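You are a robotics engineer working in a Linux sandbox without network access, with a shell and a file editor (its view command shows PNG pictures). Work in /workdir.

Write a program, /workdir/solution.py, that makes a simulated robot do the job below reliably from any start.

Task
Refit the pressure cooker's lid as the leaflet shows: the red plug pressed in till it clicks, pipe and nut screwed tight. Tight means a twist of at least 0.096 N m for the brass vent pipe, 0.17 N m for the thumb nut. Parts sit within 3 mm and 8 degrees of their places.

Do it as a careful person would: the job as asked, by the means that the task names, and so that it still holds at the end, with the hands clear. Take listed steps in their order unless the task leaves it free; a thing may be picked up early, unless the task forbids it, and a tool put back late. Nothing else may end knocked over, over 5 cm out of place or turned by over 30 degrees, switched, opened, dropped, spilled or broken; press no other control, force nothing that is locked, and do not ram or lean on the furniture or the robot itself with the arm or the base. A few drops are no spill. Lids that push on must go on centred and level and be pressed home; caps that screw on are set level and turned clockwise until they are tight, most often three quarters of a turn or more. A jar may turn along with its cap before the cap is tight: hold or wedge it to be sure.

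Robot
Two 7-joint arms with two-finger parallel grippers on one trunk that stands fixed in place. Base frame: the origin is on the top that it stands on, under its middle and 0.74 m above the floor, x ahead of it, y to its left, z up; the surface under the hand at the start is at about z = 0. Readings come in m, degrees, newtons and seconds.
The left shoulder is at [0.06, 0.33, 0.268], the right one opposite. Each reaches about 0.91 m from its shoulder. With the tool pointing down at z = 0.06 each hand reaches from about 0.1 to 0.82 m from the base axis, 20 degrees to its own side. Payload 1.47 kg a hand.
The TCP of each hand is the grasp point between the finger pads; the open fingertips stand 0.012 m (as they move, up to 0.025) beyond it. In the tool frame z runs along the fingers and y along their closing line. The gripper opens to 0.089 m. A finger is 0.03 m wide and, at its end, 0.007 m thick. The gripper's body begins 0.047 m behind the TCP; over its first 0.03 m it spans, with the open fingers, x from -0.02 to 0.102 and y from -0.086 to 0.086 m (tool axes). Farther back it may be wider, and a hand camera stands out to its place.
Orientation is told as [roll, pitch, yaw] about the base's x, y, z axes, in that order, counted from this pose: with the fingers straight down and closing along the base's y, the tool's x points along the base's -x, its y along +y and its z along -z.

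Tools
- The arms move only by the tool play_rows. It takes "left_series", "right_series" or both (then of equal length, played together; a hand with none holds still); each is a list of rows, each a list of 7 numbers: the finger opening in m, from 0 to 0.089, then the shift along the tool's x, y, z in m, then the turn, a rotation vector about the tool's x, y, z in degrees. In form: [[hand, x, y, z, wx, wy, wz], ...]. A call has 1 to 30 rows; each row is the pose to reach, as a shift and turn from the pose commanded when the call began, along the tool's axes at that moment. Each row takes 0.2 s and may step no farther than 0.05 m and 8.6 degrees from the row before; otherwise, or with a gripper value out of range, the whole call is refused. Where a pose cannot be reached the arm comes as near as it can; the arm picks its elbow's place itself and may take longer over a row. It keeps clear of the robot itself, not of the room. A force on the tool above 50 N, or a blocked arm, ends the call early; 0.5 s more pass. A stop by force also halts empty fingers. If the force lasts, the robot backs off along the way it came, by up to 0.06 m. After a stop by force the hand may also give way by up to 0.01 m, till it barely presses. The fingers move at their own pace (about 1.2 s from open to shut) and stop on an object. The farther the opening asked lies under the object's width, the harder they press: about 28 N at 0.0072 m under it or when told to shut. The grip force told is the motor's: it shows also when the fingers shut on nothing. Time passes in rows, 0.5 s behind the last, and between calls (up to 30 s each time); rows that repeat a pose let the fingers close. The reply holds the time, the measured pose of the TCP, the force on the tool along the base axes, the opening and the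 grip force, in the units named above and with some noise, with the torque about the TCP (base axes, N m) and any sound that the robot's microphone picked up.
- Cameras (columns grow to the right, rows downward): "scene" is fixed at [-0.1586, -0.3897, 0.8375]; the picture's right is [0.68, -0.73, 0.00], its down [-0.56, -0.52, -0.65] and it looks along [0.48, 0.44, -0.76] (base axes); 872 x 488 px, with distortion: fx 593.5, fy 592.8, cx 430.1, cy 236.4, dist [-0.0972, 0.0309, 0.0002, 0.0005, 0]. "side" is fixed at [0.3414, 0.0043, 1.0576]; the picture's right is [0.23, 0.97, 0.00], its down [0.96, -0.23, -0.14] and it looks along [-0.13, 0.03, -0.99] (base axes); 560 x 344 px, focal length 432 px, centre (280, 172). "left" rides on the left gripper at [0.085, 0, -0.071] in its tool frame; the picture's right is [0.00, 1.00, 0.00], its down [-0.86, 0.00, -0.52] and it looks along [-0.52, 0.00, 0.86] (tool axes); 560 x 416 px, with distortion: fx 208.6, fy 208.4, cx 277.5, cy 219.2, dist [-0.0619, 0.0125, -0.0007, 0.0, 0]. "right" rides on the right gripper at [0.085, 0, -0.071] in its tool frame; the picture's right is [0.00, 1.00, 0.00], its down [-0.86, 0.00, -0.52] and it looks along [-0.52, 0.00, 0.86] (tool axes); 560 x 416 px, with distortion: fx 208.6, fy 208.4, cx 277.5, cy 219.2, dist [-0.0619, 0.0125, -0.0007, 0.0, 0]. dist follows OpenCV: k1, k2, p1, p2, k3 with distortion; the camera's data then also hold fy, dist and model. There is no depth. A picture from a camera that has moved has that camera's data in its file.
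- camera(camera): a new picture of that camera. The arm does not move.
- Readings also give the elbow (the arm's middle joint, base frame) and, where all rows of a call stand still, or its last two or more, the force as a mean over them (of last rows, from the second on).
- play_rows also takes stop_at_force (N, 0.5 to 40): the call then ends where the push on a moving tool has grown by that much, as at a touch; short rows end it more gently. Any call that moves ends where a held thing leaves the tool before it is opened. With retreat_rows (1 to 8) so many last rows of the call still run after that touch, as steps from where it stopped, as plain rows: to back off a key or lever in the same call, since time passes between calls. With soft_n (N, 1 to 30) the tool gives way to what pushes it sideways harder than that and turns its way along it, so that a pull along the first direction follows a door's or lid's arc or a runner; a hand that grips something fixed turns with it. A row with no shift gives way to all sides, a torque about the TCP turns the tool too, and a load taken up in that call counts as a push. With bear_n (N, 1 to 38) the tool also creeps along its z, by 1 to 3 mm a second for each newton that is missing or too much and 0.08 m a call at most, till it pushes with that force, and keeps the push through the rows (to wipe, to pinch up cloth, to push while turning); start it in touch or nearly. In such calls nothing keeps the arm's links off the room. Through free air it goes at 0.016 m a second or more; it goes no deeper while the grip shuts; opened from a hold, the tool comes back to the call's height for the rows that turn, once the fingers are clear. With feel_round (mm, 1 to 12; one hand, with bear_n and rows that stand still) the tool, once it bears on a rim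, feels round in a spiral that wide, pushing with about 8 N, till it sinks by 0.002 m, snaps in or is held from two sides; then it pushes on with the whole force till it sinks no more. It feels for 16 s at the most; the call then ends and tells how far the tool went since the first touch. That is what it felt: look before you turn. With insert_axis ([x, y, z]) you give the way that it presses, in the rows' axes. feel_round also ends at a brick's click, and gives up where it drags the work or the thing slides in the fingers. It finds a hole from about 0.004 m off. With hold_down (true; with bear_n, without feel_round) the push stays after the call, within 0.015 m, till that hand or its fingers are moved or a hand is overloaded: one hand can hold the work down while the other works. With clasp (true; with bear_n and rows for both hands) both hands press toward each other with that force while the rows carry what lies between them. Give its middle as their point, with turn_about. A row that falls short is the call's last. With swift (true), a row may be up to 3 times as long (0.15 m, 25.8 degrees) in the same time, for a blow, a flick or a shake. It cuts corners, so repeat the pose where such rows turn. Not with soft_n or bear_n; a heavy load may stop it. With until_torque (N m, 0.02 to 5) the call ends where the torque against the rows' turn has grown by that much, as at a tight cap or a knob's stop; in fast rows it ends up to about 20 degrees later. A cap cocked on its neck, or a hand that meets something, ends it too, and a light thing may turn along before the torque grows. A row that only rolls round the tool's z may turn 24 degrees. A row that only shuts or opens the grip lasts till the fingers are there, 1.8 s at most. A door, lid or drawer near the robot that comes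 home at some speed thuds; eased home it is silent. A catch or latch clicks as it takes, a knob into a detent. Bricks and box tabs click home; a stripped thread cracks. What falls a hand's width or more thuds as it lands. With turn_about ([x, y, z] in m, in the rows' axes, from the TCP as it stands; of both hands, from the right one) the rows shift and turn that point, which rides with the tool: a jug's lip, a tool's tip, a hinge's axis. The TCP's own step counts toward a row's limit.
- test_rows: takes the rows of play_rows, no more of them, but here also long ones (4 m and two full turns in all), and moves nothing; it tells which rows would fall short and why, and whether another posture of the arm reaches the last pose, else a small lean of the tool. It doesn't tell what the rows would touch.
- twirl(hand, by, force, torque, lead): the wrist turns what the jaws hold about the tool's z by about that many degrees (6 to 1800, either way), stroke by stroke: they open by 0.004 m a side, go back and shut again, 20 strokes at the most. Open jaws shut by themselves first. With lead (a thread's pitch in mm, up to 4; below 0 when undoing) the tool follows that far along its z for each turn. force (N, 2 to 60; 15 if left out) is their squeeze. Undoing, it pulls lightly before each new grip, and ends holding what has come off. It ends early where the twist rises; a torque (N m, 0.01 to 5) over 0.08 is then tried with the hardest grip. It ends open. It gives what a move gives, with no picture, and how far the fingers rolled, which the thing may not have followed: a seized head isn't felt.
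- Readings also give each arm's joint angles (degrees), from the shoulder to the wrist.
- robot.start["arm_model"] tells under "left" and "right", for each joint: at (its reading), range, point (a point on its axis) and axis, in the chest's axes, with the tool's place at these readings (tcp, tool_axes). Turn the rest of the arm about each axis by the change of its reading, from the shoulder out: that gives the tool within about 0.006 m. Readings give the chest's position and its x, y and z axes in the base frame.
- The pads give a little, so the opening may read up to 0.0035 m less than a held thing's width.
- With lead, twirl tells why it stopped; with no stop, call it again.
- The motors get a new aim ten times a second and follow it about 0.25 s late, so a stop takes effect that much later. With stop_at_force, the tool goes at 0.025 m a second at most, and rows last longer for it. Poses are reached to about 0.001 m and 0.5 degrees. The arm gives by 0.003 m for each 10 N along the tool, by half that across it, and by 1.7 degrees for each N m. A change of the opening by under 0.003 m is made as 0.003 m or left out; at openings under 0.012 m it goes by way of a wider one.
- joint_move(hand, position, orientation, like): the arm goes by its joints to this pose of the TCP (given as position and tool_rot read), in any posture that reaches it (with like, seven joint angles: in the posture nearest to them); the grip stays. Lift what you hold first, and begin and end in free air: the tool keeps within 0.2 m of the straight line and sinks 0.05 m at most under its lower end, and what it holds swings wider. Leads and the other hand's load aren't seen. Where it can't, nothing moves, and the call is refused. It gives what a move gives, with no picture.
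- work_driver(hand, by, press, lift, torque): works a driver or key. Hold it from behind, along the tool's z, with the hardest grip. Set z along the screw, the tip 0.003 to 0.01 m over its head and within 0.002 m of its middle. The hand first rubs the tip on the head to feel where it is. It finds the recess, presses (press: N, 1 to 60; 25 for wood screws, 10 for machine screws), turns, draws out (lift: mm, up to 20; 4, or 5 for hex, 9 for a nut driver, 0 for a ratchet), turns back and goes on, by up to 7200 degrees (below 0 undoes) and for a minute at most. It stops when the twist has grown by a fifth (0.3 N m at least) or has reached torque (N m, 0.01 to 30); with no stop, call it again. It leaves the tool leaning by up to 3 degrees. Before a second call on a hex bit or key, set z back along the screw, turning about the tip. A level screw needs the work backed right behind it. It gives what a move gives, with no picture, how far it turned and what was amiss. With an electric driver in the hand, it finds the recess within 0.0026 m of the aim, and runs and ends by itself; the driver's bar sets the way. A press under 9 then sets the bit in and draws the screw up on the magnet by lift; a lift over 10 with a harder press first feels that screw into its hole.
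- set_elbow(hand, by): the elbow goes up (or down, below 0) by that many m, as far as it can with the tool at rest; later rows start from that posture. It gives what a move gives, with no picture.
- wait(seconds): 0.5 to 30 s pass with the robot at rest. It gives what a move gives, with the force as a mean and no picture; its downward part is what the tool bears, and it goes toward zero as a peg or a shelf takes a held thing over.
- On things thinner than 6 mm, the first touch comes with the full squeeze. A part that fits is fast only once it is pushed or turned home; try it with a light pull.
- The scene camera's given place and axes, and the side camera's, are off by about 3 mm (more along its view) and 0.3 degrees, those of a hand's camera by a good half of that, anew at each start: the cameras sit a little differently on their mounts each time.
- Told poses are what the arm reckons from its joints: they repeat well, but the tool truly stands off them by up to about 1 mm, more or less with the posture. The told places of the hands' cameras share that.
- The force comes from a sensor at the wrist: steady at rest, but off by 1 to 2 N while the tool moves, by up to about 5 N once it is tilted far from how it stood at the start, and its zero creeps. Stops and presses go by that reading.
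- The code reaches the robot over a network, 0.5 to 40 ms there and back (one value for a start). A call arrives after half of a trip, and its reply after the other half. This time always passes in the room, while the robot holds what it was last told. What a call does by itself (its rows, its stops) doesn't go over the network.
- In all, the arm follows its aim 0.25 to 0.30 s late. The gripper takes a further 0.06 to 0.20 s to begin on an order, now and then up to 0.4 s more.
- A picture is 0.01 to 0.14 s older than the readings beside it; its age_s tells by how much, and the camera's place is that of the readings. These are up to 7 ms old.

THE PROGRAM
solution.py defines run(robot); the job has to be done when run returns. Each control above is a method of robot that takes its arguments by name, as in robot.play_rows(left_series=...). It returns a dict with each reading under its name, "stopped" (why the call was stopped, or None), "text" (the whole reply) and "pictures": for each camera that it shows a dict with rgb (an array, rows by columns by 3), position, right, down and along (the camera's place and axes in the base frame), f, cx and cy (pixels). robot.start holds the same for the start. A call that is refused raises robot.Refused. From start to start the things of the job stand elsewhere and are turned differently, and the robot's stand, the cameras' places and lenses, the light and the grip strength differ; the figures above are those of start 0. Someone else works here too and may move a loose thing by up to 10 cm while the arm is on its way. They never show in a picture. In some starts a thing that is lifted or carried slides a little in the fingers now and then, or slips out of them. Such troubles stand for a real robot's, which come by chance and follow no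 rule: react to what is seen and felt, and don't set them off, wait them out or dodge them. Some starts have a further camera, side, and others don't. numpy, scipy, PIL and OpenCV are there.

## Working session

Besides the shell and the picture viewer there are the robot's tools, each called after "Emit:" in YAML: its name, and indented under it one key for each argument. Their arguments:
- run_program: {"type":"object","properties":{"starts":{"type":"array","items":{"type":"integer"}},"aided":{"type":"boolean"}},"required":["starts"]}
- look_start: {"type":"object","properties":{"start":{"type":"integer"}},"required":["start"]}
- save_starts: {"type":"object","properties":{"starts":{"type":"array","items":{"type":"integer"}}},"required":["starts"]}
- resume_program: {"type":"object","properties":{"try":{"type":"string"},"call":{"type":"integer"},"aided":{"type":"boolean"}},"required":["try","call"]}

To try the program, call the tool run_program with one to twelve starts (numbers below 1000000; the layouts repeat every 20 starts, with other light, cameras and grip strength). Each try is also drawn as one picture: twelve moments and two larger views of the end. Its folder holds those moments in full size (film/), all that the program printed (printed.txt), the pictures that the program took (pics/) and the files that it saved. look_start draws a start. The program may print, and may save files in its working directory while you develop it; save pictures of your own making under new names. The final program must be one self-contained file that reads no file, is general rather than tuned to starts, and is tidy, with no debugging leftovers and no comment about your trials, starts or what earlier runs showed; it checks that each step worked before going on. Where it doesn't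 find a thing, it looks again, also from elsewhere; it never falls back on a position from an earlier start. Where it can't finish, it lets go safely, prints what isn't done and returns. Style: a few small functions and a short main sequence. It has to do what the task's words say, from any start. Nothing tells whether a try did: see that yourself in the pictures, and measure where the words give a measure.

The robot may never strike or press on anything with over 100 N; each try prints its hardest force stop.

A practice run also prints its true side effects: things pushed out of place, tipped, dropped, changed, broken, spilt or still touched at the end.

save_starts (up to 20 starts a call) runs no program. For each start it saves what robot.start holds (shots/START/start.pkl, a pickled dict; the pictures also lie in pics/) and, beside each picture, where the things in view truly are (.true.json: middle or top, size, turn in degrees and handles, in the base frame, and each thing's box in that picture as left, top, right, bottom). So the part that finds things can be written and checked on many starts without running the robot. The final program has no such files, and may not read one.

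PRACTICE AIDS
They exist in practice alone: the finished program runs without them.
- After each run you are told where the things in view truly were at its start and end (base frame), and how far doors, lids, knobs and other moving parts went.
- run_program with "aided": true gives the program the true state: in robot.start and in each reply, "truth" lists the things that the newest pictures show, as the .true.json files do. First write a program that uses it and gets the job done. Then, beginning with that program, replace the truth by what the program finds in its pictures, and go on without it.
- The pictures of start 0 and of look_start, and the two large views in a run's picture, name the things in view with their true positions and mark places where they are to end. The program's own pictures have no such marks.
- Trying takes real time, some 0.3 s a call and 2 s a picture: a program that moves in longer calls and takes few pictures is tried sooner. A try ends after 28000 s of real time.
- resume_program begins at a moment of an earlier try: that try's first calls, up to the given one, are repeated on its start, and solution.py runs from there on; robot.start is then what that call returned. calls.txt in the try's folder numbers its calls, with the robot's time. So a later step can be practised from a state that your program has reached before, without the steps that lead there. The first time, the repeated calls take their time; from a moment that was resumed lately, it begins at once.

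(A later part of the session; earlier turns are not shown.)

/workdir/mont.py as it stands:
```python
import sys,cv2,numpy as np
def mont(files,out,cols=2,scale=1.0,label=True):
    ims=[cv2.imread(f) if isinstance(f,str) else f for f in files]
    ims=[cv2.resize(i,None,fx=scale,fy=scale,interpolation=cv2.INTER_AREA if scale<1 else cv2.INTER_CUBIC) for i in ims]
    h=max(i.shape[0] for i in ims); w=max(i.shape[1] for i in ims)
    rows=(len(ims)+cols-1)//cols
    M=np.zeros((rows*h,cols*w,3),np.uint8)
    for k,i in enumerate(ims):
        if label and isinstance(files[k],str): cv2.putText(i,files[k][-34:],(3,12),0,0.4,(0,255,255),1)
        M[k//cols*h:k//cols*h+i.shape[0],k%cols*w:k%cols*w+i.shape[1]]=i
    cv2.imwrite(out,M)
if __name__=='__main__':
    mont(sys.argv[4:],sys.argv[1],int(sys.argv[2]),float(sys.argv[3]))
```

View /workdir/v/a.png

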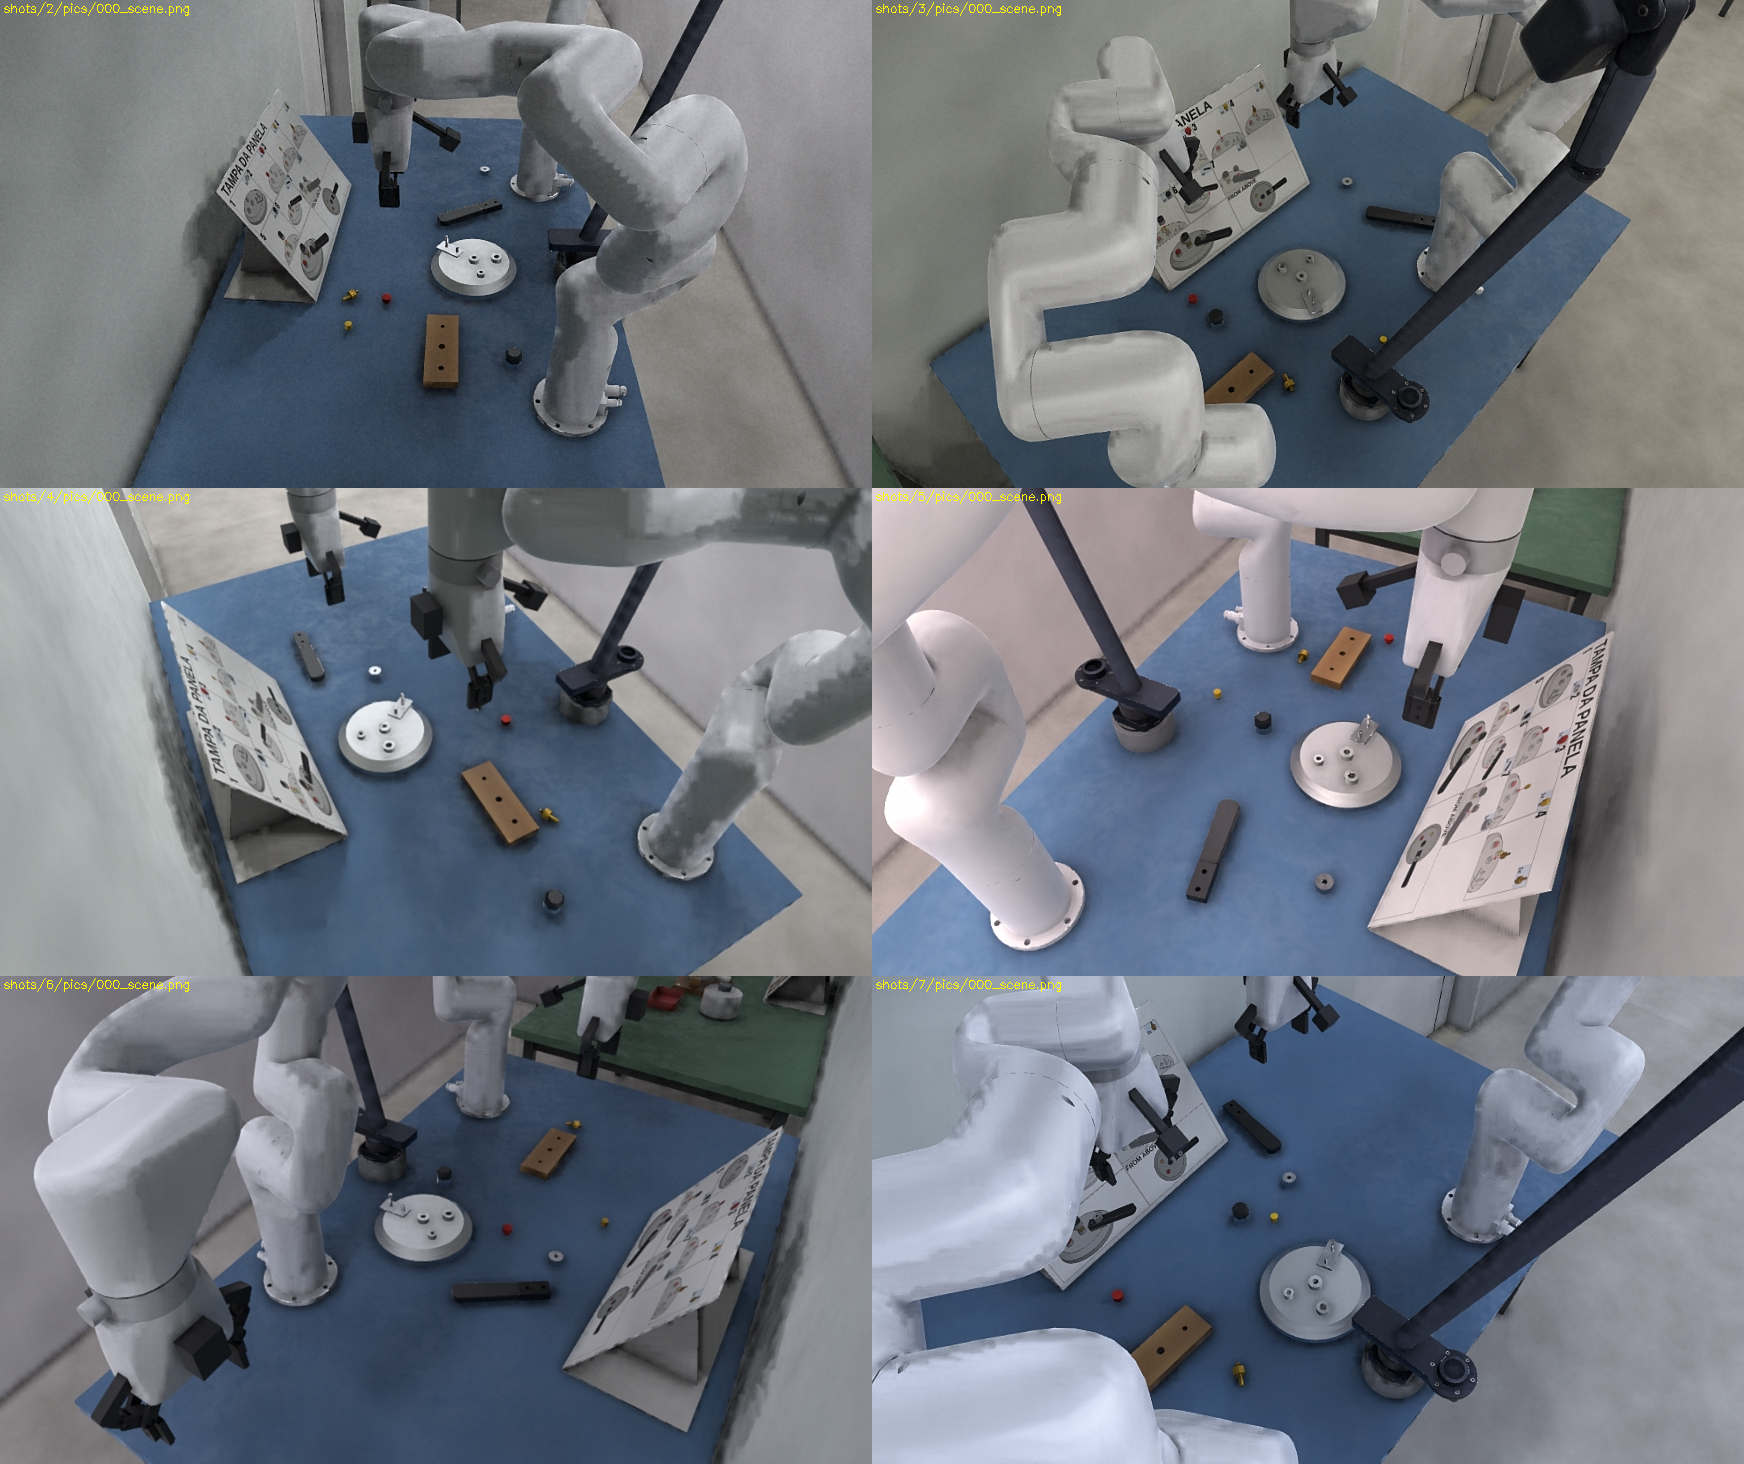

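View /workdir/v/b.png

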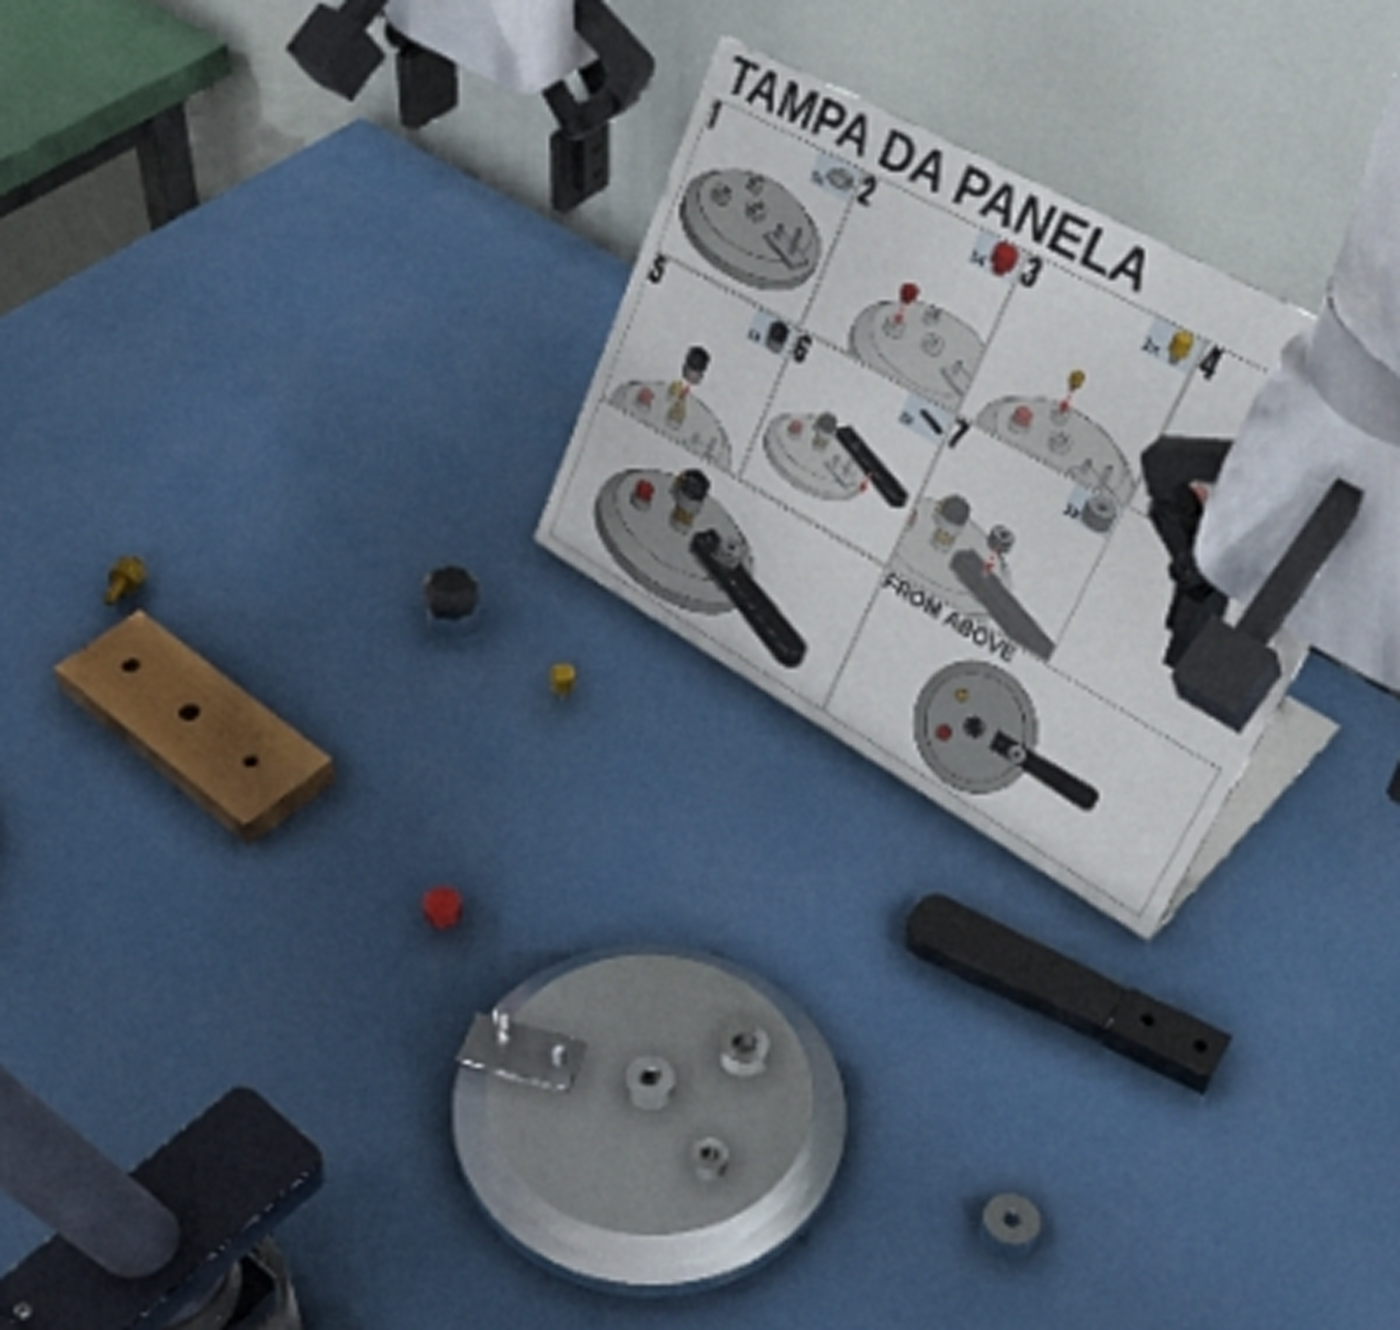

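```bash
cd /workdir; cat > base.py <<'E'
import numpy as np, cv2, pickle, time
from scipy.spatial.transform import Rotation as Rot
R0=np.diag([-1.,1.,-1.])
def rpy2R(r): return Rot.from_euler('xyz',r,degrees=True).as_matrix()@R0
def R2rpy(R): return Rot.from_matrix(R@R0).as_euler('xyz',degrees=True)
class Arm:
    def __init__(s,robot,name):
        s.robot=robot; s.name=name; s.read(robot.start); s.sync(); s.gap=min(0.089,s.width)
    def read(s,r):
        s.r=r; n=s.name
        s.p=np.array(r[n+'_position'],float); s.R=rpy2R(r[n+'_tool_rot']); s.width=r[n+'_finger_gap']
        s.F=np.array(r[n+'_wrist_force']); s.M=np.array(r[n+'_moment']); s.q=np.array(r[n+'_joint angles'])
        return r
    def sync(s): s.cp=s.p.copy(); s.cR=s.R.copy()
    def rows(s,p=None,R=None,gap=None,step=0.04,turn=8.0,hold=0):
        p=s.cp if p is None else np.array(p,float); R=s.cR if R is None else R
        gap=s.gap if gap is None else gap
        d=s.cR.T@(p-s.cp); w=Rot.from_matrix(s.cR.T@R).as_rotvec(degrees=True)
        n=int(max(1,np.ceil(np.linalg.norm(d)/step),np.ceil(np.linalg.norm(w)/turn)))
        rows=[[gap,*(d*k/n),*(w*k/n)] for k in range(1,n+1)]
        return rows+[rows[-1]]*hold
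    def play(s,rows,**kw):
        rows=[[float(x) for x in r] for r in rows]
        r=s.read(s.robot.play_rows(**{s.name+'_series':rows},**kw))
        s.gap=rows[-1][0]
        if r['stopped'] or 'bear_n' in kw or 'soft_n' in kw: s.sync()
        else:
            s.cp=s.cp+s.cR@np.array(rows[-1][1:4]); s.cR=s.cR@Rot.from_rotvec(rows[-1][4:],degrees=True).as_matrix()
        return r
    def go(s,p=None,R=None,gap=None,step=0.04,turn=8.0,hold=0,**kw):
        p=s.cp.copy() if p is None else p; R=s.cR.copy() if R is None else R
        while True:
            rows=s.rows(p,R,gap,step,turn,hold)
            r=s.play(rows[:30],**kw)
            if len(rows)<=30 or r['stopped']: return r
    def jm(s,p,R,**kw):
        r=s.read(s.robot.joint_move(hand=s.name,position=[float(x) for x in p],orientation=[float(x) for x in R2rpy(R)],**kw)); s.cp=np.array(p,float); s.cR=R.copy(); return r
    def cam_pose(s,target,dist,R):
        """TCP position that puts target on the camera axis at dist"""
        return np.array(target)-R@(np.array([0.085,0,-0.071])+dist*np.array([-0.5174,0,0.8557]))
def save(name,pic):
    pickle.dump(pic,open(name+'.pkl','wb'))
E
cat > mk.sh <<'E'
#!/bin/bash
cat "$@" > solution.py
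E
chmod +x mk.sh
cat > e1.py <<'E'
def run(robot):
    T={t['name']:t for t in robot.start['truth']} if isinstance(robot.start['truth'],list) else robot.start['truth']
    print(type(robot.start['truth']), str(robot.start['truth'])[:1500])
    L=Arm(robot,'left'); Rr=Arm(robot,'right')
    r=Rr.go([0.3,-0.42,0.3]); print(r['text']); print(r.keys(), r['pictures'].keys())
    # leaflet
    R=rpy2R([0,-25,0])
    for y in (0.15,0.03,-0.09):
        r=L.go(L.cam_pose([0.56,y,0.15],0.20,R),R); print(L.p,L.cp,L.q,r['stopped'],r['time'])
        r=robot.camera(camera='left'); print(r['time'])
    print(r['text'])
    L.go([0.3,0.0,0.2],rpy2R([0,0,0]))
    R=rpy2R([0,0,0])
    for tgt,d in (([0.222,-0.067,0.03],0.19),([0.222,-0.067,0.03],0.15)):
        r=L.go(L.cam_pose(tgt,d,R),R); print(L.p,L.cp,L.q,r['stopped'],r['time'])
        robot.camera(camera='left')
    L.go(L.cp+[0,0,0.1])
    for tgt in ([0.236,0.083,0.01],[0.385,0.144,0.011],[0.385,0.229,0.016],[0.272,0.383,0.01],[0.23,0.27,0.018]):
        p=np.array(tgt)+[0.01,0,0.045]
        L.go(p+[0,0,0.05]); r=L.go(p); print(L.p,L.cp,L.q,r['stopped'],r['time'])
        robot.camera(camera='left')
        L.go(p+[0,0,0.05])
E
./mk.sh base.py e1.py
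```

```text
(no output)
```

Emit:
run_program:
  starts: [0]
  aided: true

```text
start 0: the program crashed; ended at 3 s after 3 calls; force stops 0; side effects: none; picture: runs/003_start0/film.png
truly, at the start (base frame, m): small cooker lid middle [0.222, -0.067, 0.03], turned 116.0 degrees; yellow pressure pin middle [0.385, 0.144, 0.011], turned 44.0 degrees; valve weight middle [0.385, 0.229, 0.016], turned -109.0 degrees; black lid handle middle [0.407, -0.168, 0.008], turned 101.0 degrees; red safety plug middle [0.236, 0.083, 0.01], turned 117.0 degrees; brass vent pipe middle [0.272, 0.383, 0.01], turned -157.0 degrees; thumb nut middle [0.287, -0.224, 0.007], turned 157.0 degrees; leaflet middle [0.558, 0.029, 0.133], turned -90.0 degrees; valve board middle [0.23, 0.27, 0.009], turned -90.0 degrees
truly, at the end (base frame, m): small cooker lid middle [0.222, -0.067, 0.03], turned 116.0 degrees; yellow pressure pin middle [0.385, 0.144, 0.011], turned 44.0 degrees; valve weight middle [0.385, 0.229, 0.016], turned -109.0 degrees; black lid handle middle [0.407, -0.168, 0.008], turned 101.0 degrees; red safety plug middle [0.236, 0.083, 0.01], turned 117.0 degrees; brass vent pipe middle [0.272, 0.383, 0.01], turned -157.0 degrees; thumb nut middle [0.287, -0.224, 0.007], turned 157.0 degrees; leaflet middle [0.558, 0.029, 0.133], turned -90.0 degrees; valve board middle [0.23, 0.27, 0.009], turned -90.0 degrees
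ilt': 0, 'foot_top_z': [0.0, 0.016]}, {'name': 'red safety plug', 'centre': [0.236, 0.083, 0.01], 'size': [0.018, 0.018, 0.019], 'yaw': 117.0, 'tilt': 0, 'foot_top_z': [0.0, 0.019]}, {'name': 'brass vent pipe', 'centre': [0.272, 0.383, 0.01], 'size': [0.019, 0.019, 0.037], 'yaw': -157.0, 'tilt': 90, 'foot_top_z': [0.0, 0.019]}, {'name': 'thumb nut', 'centre': [0.287, -0.224, 0.007], 'size': [0.025, 0.025, 0.014], 'yaw': 157.0, 'tilt': 0, 'foot_top_z': [0.0, 0.014]}, {'name': 'leaflet', 'centre': [0.558, 0.029, 0.133], 'size': [0.42, 0.193, 0.265], 'yaw': -90.0, 'tilt': 0, 'foot_top_z': [0.0, 0.265]}, {'name': 'valve board', 'centre': [0.23, 0.27, 0.009], 'size': [0.16, 0.06, 0.018], 'yaw': -90.0, 'tilt': 0, 'foot_top_z': [0.0, 0.018]}]
time: 1.8
left_position: [0.415, 0.2051, 0.3116]
left_tool_rot: [0.0, 0.0, 0.0]
left_wrist_force: [0.1, 0.0, 0.1]
left_moment: [0.0, 0.02, 0.0]
left_finger_gap: 0.0889
left_gripper_force: 0.1
left_joint angles: [68.2, -27.3, -39.2, 122.6, -17.2, 79.6, -144.6]
left_elbow: [0.054, 0.434, 0.5472]
right_position: [0.2994, -0.4202, 0.2996]
right_tool_rot: [0.2, -0.2, -0.1]
right_wrist_force: [-0.1, -0.1, 0.1]
right_moment: [0.0, 0.0, 0.01]
right_finger_gap: 0.0889
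right_gripper_force: 0.0
right_joint angles: [51.4, -69.6, -38.7, 138.4, -36.8, 102.9, -153.7]
right_elbow: [-0.0768, -0.554, 0.408]
right joints allow a turn about the tool's z of: [360.0, -70.0]
chest position: [0.0, -0.0001, 0.2679]
chest axes: [[1.0, -0.0001, 0.0], [0.0001, 1.0, 0.0], [0.0, 0.0, 1.0]]
dict_keys(['stopped', 'text', 'time', 'left_position', 'left_tool_rot', 'left_wrist_force', 'left_moment', 'left_finger_gap', 'left_gripper_force', 'left_joint angles', 'left_elbow', 'right_position', 'right_tool_rot', 'right_wrist_force', 'right_moment', 'right_finger_gap', 'right_gripper_force', 'right_joint angles', 'right_elbow', "right joints allow a turn about the tool's z of", 'chest position', 'chest axes', 'truth', 'pictures']) dict_keys([])
[0.5008 0.1504 0.2328] [0.50093044 0.15       0.23294768] [  64.7  -15.6  -38.   136.4  -34.3   37.8 -130.3] None 3.2
Traceback (most recent call last):
  File "solution.py", line 52, in run
    r=robot.camera(camera='left'); print(r['time'])
                                         ~^^^^^^^^
KeyError: 'time'
```

```bash
cd /workdir; sed -i "s/r=robot.camera(camera='left'); print(r\['time'\])/r=robot.camera(camera='left'); print(r.keys(), r['text'])/; s/print(type(robot.start.*$/pass/" e1.py; ./mk.sh base.py e1.py
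```

```text
(no output)
```

Emit:
run_program:
  starts: [0]
  aided: true

```text
start 0: the program ran to its end; ended at 29 s after 33 calls; force stops 0; side effects: none; picture: runs/004_start0/film.png
truly, at the start (base frame, m): small cooker lid middle [0.222, -0.067, 0.03], turned 116.0 degrees; yellow pressure pin middle [0.385, 0.144, 0.011], turned 44.0 degrees; valve weight middle [0.385, 0.229, 0.016], turned -109.0 degrees; black lid handle middle [0.407, -0.168, 0.008], turned 101.0 degrees; red safety plug middle [0.236, 0.083, 0.01], turned 117.0 degrees; brass vent pipe middle [0.272, 0.383, 0.01], turned -157.0 degrees; thumb nut middle [0.287, -0.224, 0.007], turned 157.0 degrees; leaflet middle [0.558, 0.029, 0.133], turned -90.0 degrees; valve board middle [0.23, 0.27, 0.009], turned -90.0 degrees
truly, at the end (base frame, m): small cooker lid middle [0.222, -0.067, 0.03], turned 116.0 degrees; yellow pressure pin middle [0.385, 0.144, 0.011], turned 44.0 degrees; valve weight middle [0.385, 0.229, 0.016], turned -109.0 degrees; black lid handle middle [0.407, -0.168, 0.008], turned 101.0 degrees; red safety plug middle [0.236, 0.083, 0.01], turned 117.0 degrees; brass vent pipe middle [0.272, 0.383, 0.01], turned -157.0 degrees; thumb nut middle [0.287, -0.224, 0.007], turned 157.0 degrees; valve board middle [0.23, 0.27, 0.009], turned -90.0 degrees; leaflet middle [0.558, 0.029, 0.133], turned -90.0 degrees
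, 0.2]
left_moment: [0.0, -0.01, 0.01]
left_finger_gap: 0.0889
left_gripper_force: 0.1
left_joint angles: [68.2, -27.3, -39.2, 122.6, -17.2, 79.6, -144.6]
left_elbow: [0.054, 0.434, 0.5472]
right_position: [0.3, -0.4204, 0.2998]
right_tool_rot: [0.1, -0.1, -0.1]
right_wrist_force: [0.0, 0.3, -0.1]
right_moment: [-0.04, 0.0, -0.01]
right_finger_gap: 0.0889
right_gripper_force: 0.1
right_joint angles: [51.5, -69.4, -38.7, 138.2, -36.8, 102.8, -153.7]
right_elbow: [-0.076, -0.5541, 0.41]
right joints allow a turn about the tool's z of: [360.0, -70.0]
chest position: [0.0, -0.0001, 0.2679]
chest axes: [[1.0, -0.0001, 0.0], [0.0001, 1.0, 0.0], [0.0, 0.0, 1.0]]
dict_keys(['stopped', 'text', 'time', 'left_position', 'left_tool_rot', 'left_wrist_force', 'left_moment', 'left_finger_gap', 'left_gripper_force', 'left_joint angles', 'left_elbow', 'right_position', 'right_tool_rot', 'right_wrist_force', 'right_moment', 'right_finger_gap', 'right_gripper_force', 'right_joint angles', 'right_elbow', "right joints allow a turn about the tool's z of", 'chest position', 'chest axes', 'truth', 'pictures']) dict_keys([])
[0.5009 0.1501 0.2327] [0.50093044 0.15       0.23294768] [  64.7  -15.6  -37.9  136.4  -34.2   37.8 -130.2] None 3.4
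dict_keys(['stopped', 'text', 'taken', 'truth', 'pictures']) taken
[0.5009 0.0295 0.233 ] [0.50093044 0.03       0.23294768] [ 7.020e+01 -1.000e-01 -3.150e+01  1.232e+02 -2.470e+01  3.960e+01
 -1.245e+02] None 4.5
dict_keys(['stopped', 'text', 'taken', 'truth', 'pictures']) taken
[ 0.5014 -0.0902  0.2333] [ 0.50093044 -0.09        0.23294768] [  74.9   17.2  -29.   103.4  -14.4   45.4 -123.1] None 5.7
dict_keys(['stopped', 'text', 'taken', 'truth', 'pictures']) taken
taken
[ 0.2086 -0.0673  0.1218] [ 0.208694 -0.067     0.121583] [ 8.260e+01  4.000e-01 -1.300e+01  1.355e+02 -1.000e-01  4.420e+01
 -1.104e+02] None 8.9
[ 0.2298 -0.0671  0.0879] [ 0.22939  -0.067     0.087355] [  80.5    6.   -13.7  135.6    2.3   38.6 -114.9] None 9.7
[0.2462 0.0829 0.0544] [0.246 0.083 0.055] [  77.   -10.6  -25.9  161.1   -9.7   28.9 -120.1] None 13.4
[0.3951 0.144  0.0554] [0.395 0.144 0.056] [  72.1    3.8  -42.5  146.7    5.    30.6 -154.7] None 17.6
[0.3957 0.229  0.0616] [0.395 0.229 0.061] [  68.4   -6.   -53.   153.    -9.3   31.  -156.4] None 21.6
[0.2816 0.3834 0.0549] [0.282 0.383 0.055] [  28.7  -42.   -57.1  173.2  -51.3   46.1 -159.4] None 25.1
[0.2399 0.2705 0.0628] [0.24  0.27  0.063] [  45.1  -53.7  -44.3  180.9  -44.7   53.1 -134.2] None 28.3
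```

```bash
cd /workdir; ls -R runs/004_start0; cat runs/004_start0/calls.txt | head -20; python3 - <<'E'
import cv2,glob,numpy as np
from mont import mont
f=sorted(glob.glob('runs/004_start0/pics/*left.png'))
print(f)
f=[x for x in f if '000_' not in x]
mont([cv2.rotate(cv2.imread(x),cv2.ROTATE_180) for x in f[:3]],'v/a.png',2,1.7)
mont(f[3:5],'v/b.png',2,1.7)
mont(f[5:],'v/c.png',3,1.2)
E
```

```text
runs/004_start0:
calls.txt
film
film.png
pics
printed.txt
solution.py

runs/004_start0/film:
00_0s.png
01_6s.png
02_6s.png
03_11s.png
04_11s.png
05_17s.png
06_17s.png
07_23s.png
08_23s.png
09_28s.png
10_28s.png
11_29s.png

runs/004_start0/pics:
000_left.json
000_left.png
000_right.json
000_right.png
000_scene.json
000_scene.png
000_side.json
000_side.png
003_left.json
003_left.png
005_left.json
005_left.png
008_left.json
008_left.png
011_left.json
011_left.png
013_left.json
013_left.png
018_left.json
018_left.png
023_left.json
023_left.png
027_left.json
027_left.png
032_left.json
032_left.png
037_left.json
037_left.png
1 1.9 s play_rows
2 3.4 s play_rows
3 3.4 s camera
4 4.5 s play_rows
5 4.6 s camera
6 5.7 s play_rows
7 5.8 s camera
8 7.6 s play_rows
9 8.9 s play_rows
10 9.0 s camera
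11 9.7 s play_rows
12 9.8 s camera
13 10.9 s play_rows
14 12.4 s play_rows
15 13.4 s play_rows
16 13.4 s camera
17 14.4 s play_rows
18 16.7 s play_rows
19 17.6 s play_rows
20 17.6 s camera
['runs/004_start0/pics/000_left.png', 'runs/004_start0/pics/003_left.png', 'runs/004_start0/pics/005_left.png', 'runs/004_start0/pics/008_left.png', 'runs/004_start0/pics/011_left.png', 'runs/004_start0/pics/013_left.png', 'runs/004_start0/pics/018_left.png', 'runs/004_start0/pics/023_left.png', 'runs/004_start0/pics/027_left.png', 'runs/004_start0/pics/032_left.png', 'runs/004_start0/pics/037_left.png']
```

View /workdir/v/a.png

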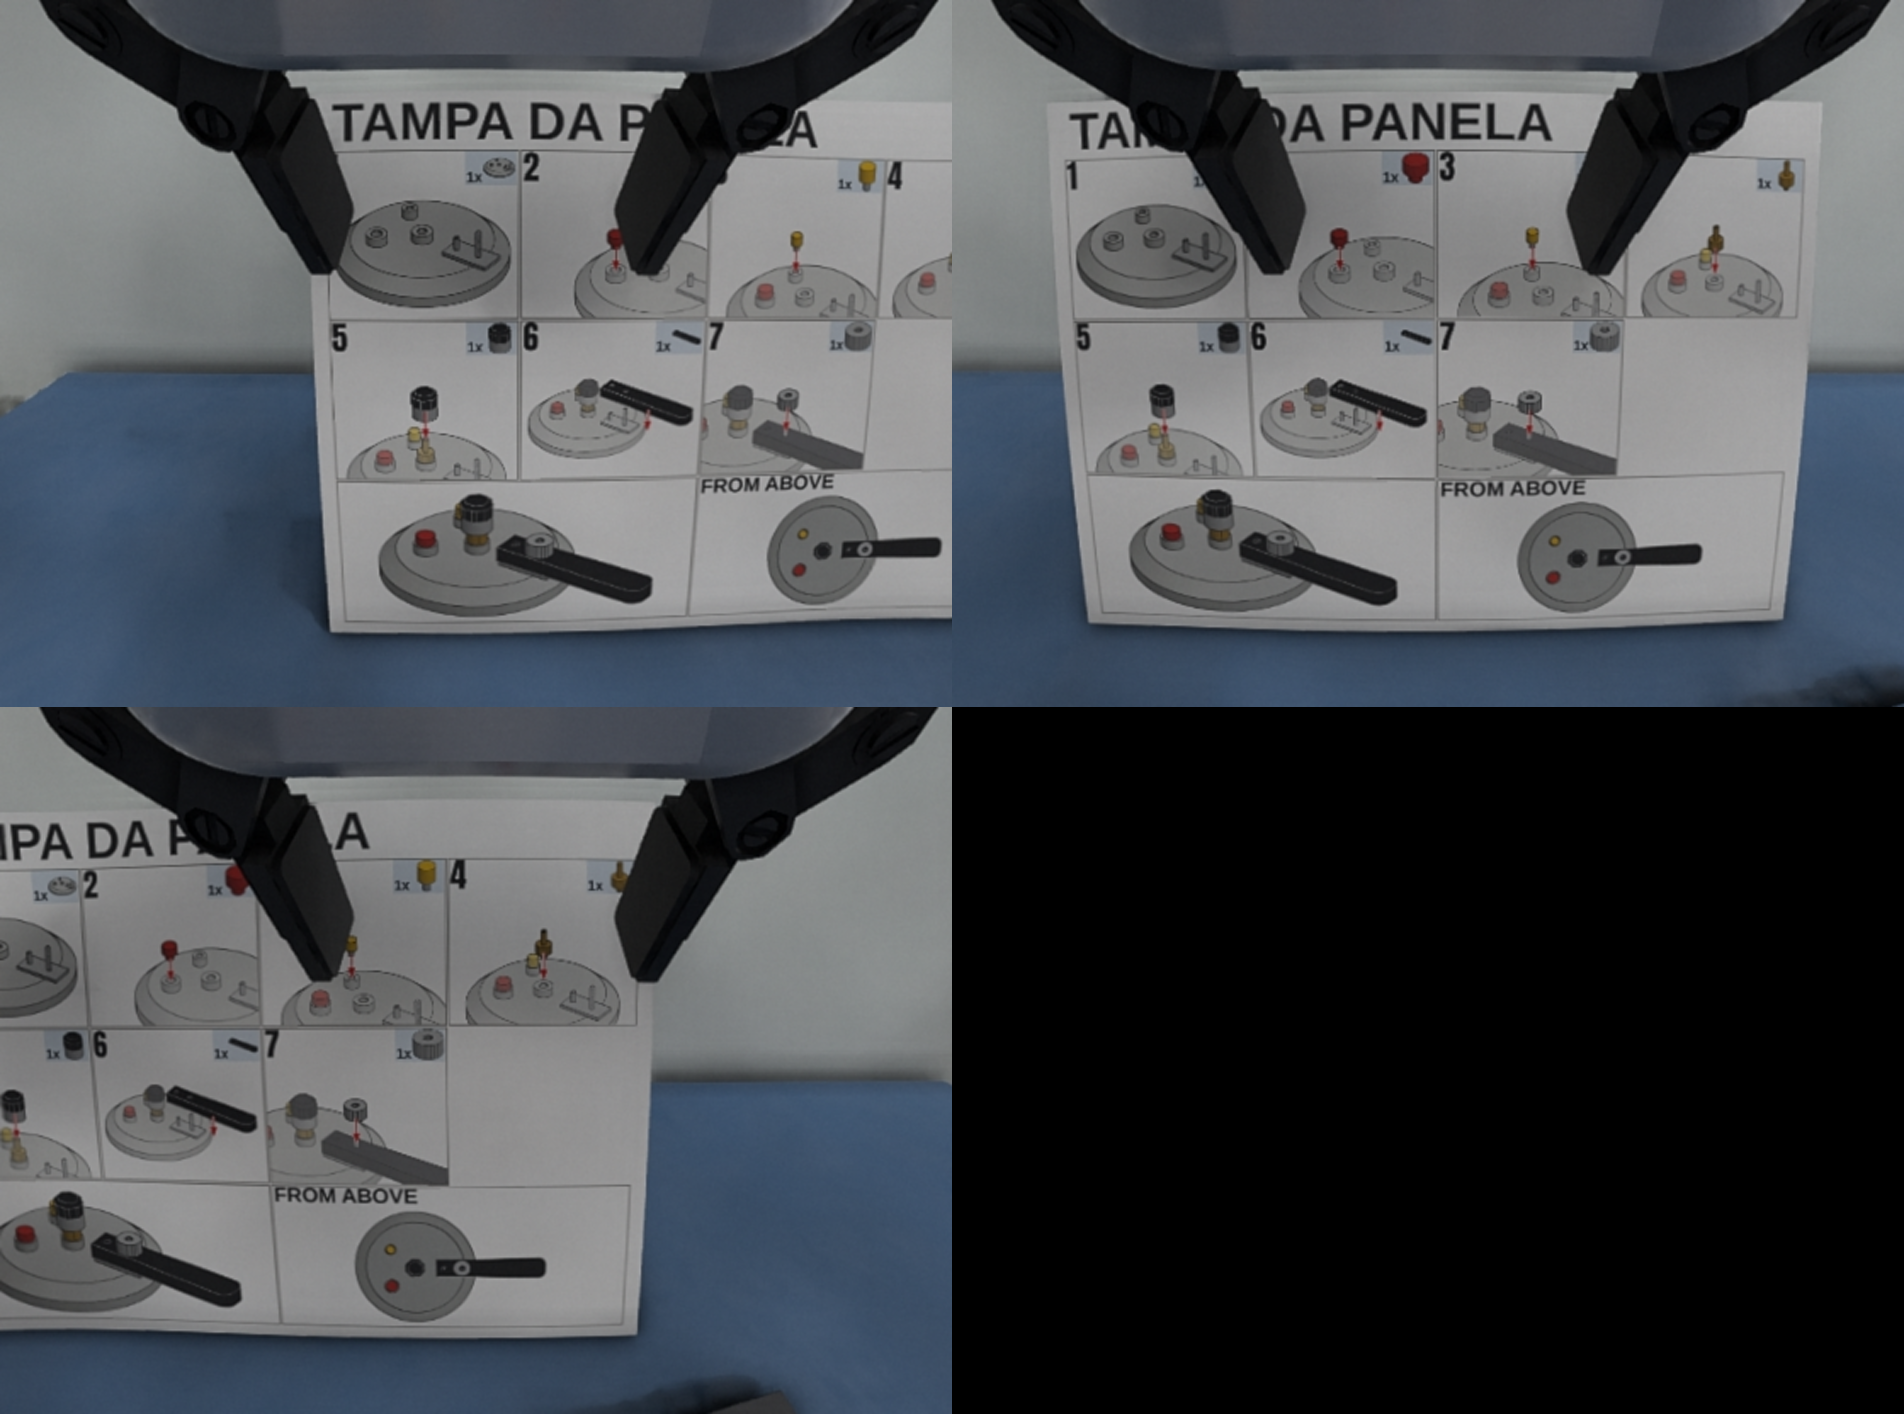

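View /workdir/v/b.png

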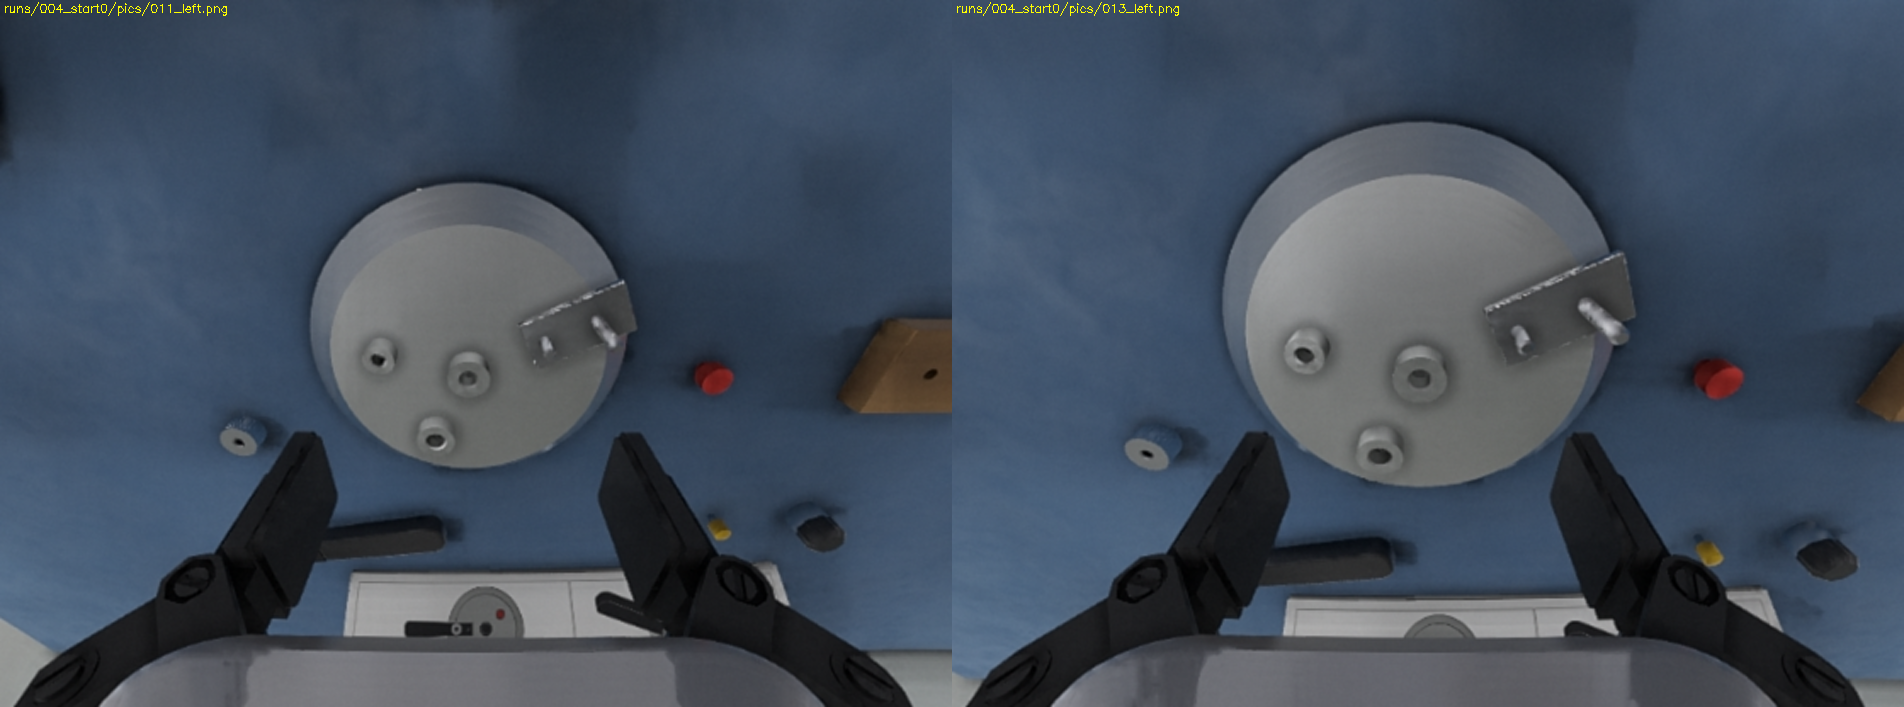

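View /workdir/v/c.png

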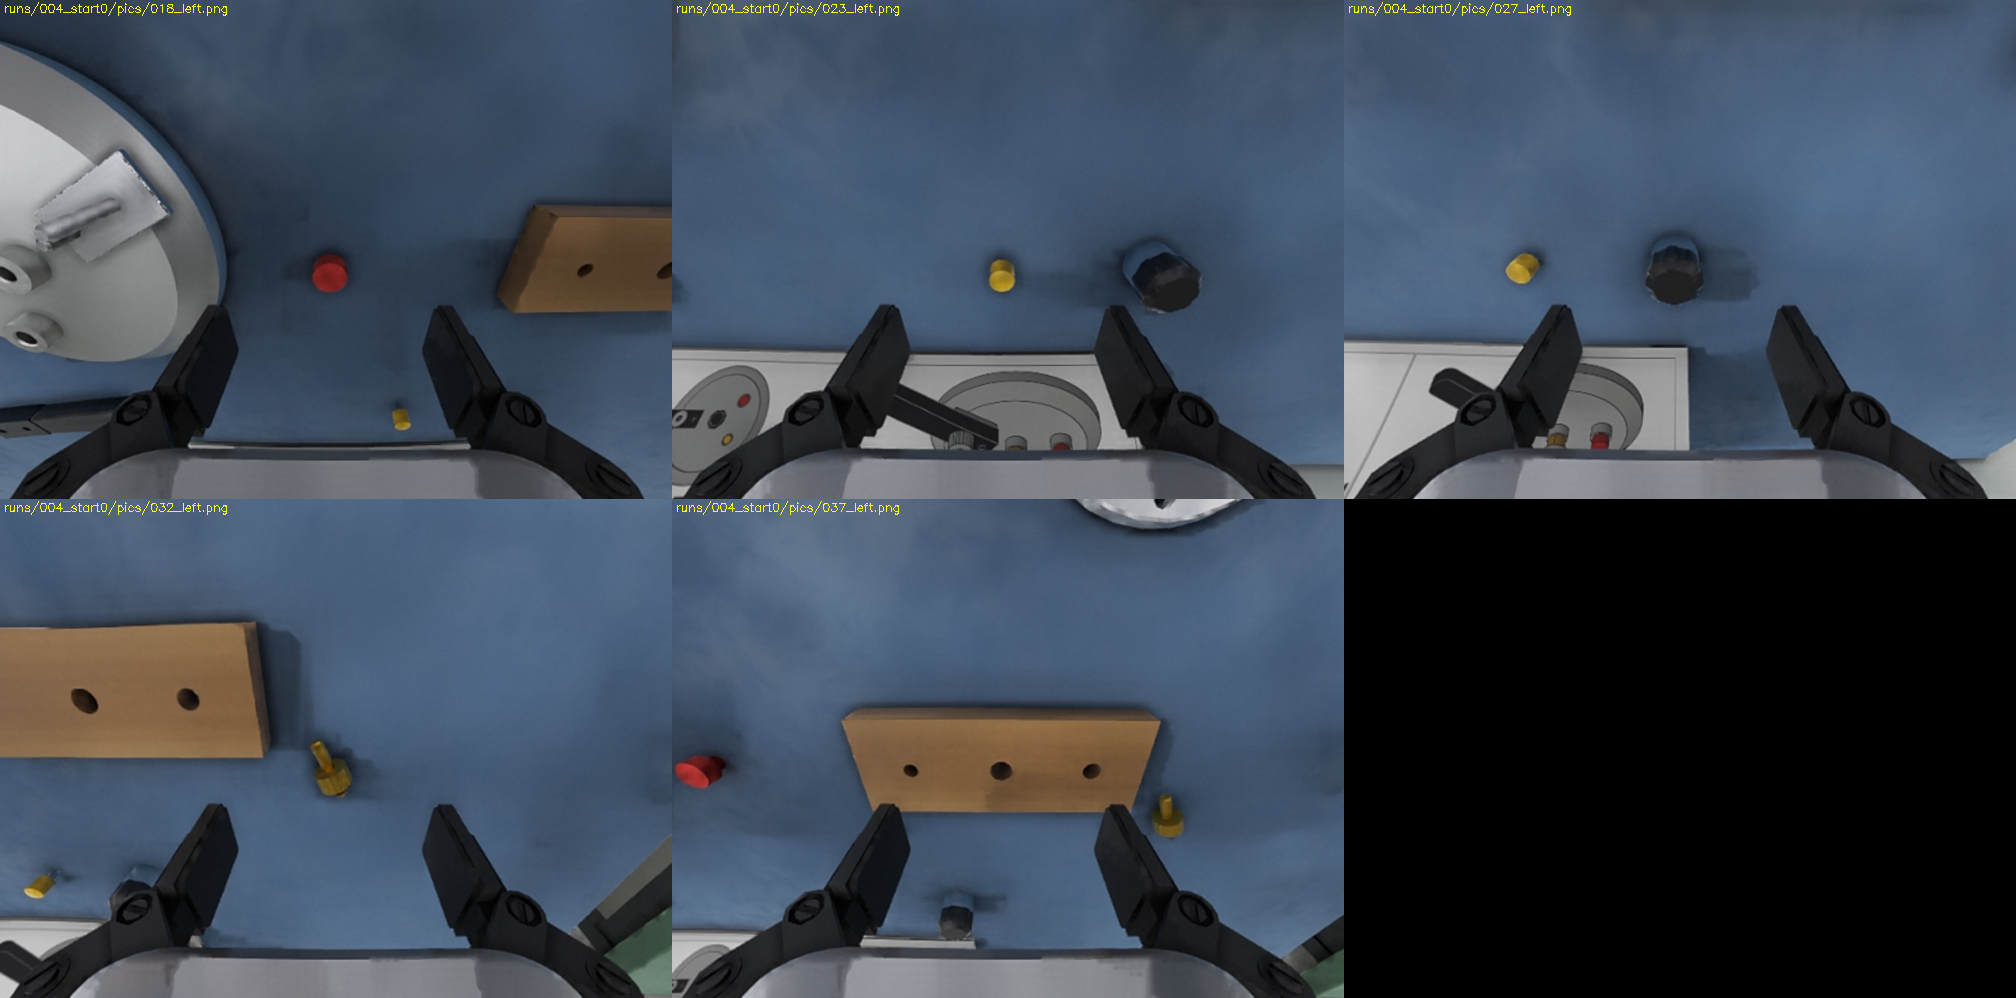

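```bash
cd /workdir; cat > e2.py <<'E'
CAM=np.array([0.085,0,-0.071])
def near(robot,A,tgt,yaw,pitch,horiz,up):
    R=rpy2R([0,pitch,yaw]); d=np.array([np.cos(np.radians(yaw)),np.sin(np.radians(yaw)),0])
    c=np.array(tgt)-horiz*d+[0,0,up]
    p=c-R@CAM
    A.go(A.cp+[0,0,max(0,0.16-A.cp[2])]); A.go([p[0],p[1],0.16],R); r=A.go(p,R,hold=2)
    print(tgt,A.p.round(4),A.cp.round(4),R2rpy(A.R).round(1),A.q,r['stopped'])
    robot.camera(camera=A.name)
def run(robot):
    np.set_printoptions(suppress=True)
    L=Arm(robot,'left'); Rr=Arm(robot,'right')
    near(robot,Rr,[0.287,-0.224,0.007],0,-35,0.06,0.05)
    near(robot,Rr,[0.287,-0.224,0.007],0,-20,0.03,0.07)
    near(robot,Rr,[0.415,-0.21,0.01],-45,-20,0.03,0.08)
    near(robot,Rr,[0.407,-0.168,0.01],0,0,0.0,0.14)
    near(robot,Rr,[0.222,-0.067,0.035],30,-35,0.09,0.06)
    near(robot,Rr,[0.222,-0.067,0.035],30,-15,0.03,0.10)
    near(robot,Rr,[0.196,-0.013,0.035],30,-35,0.07,0.05)
    near(robot,Rr,[0.222,-0.067,0.035],90,-25,0.07,0.08)
    Rr.go([0.3,-0.2,0.25]); Rr.go([0.3,-0.42,0.3],rpy2R([0,0,0]))
    near(robot,L,[0.236,0.083,0.01],0,-35,0.065,0.045)
    near(robot,L,[0.385,0.144,0.011],-60,-35,0.065,0.045)
    near(robot,L,[0.385,0.229,0.016],-30,-35,0.07,0.05)
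    near(robot,L,[0.272,0.383,0.01],-67,-20,0.03,0.07)
    near(robot,L,[0.272,0.383,0.01],-67,-35,0.05,0.05)
    near(robot,L,[0.23,0.27,0.018],0,-15,0.02,0.08)
    L.go(L.cp+[0,0,0.1])
E
./mk.sh base.py e2.py
```

```text
(no output)
```

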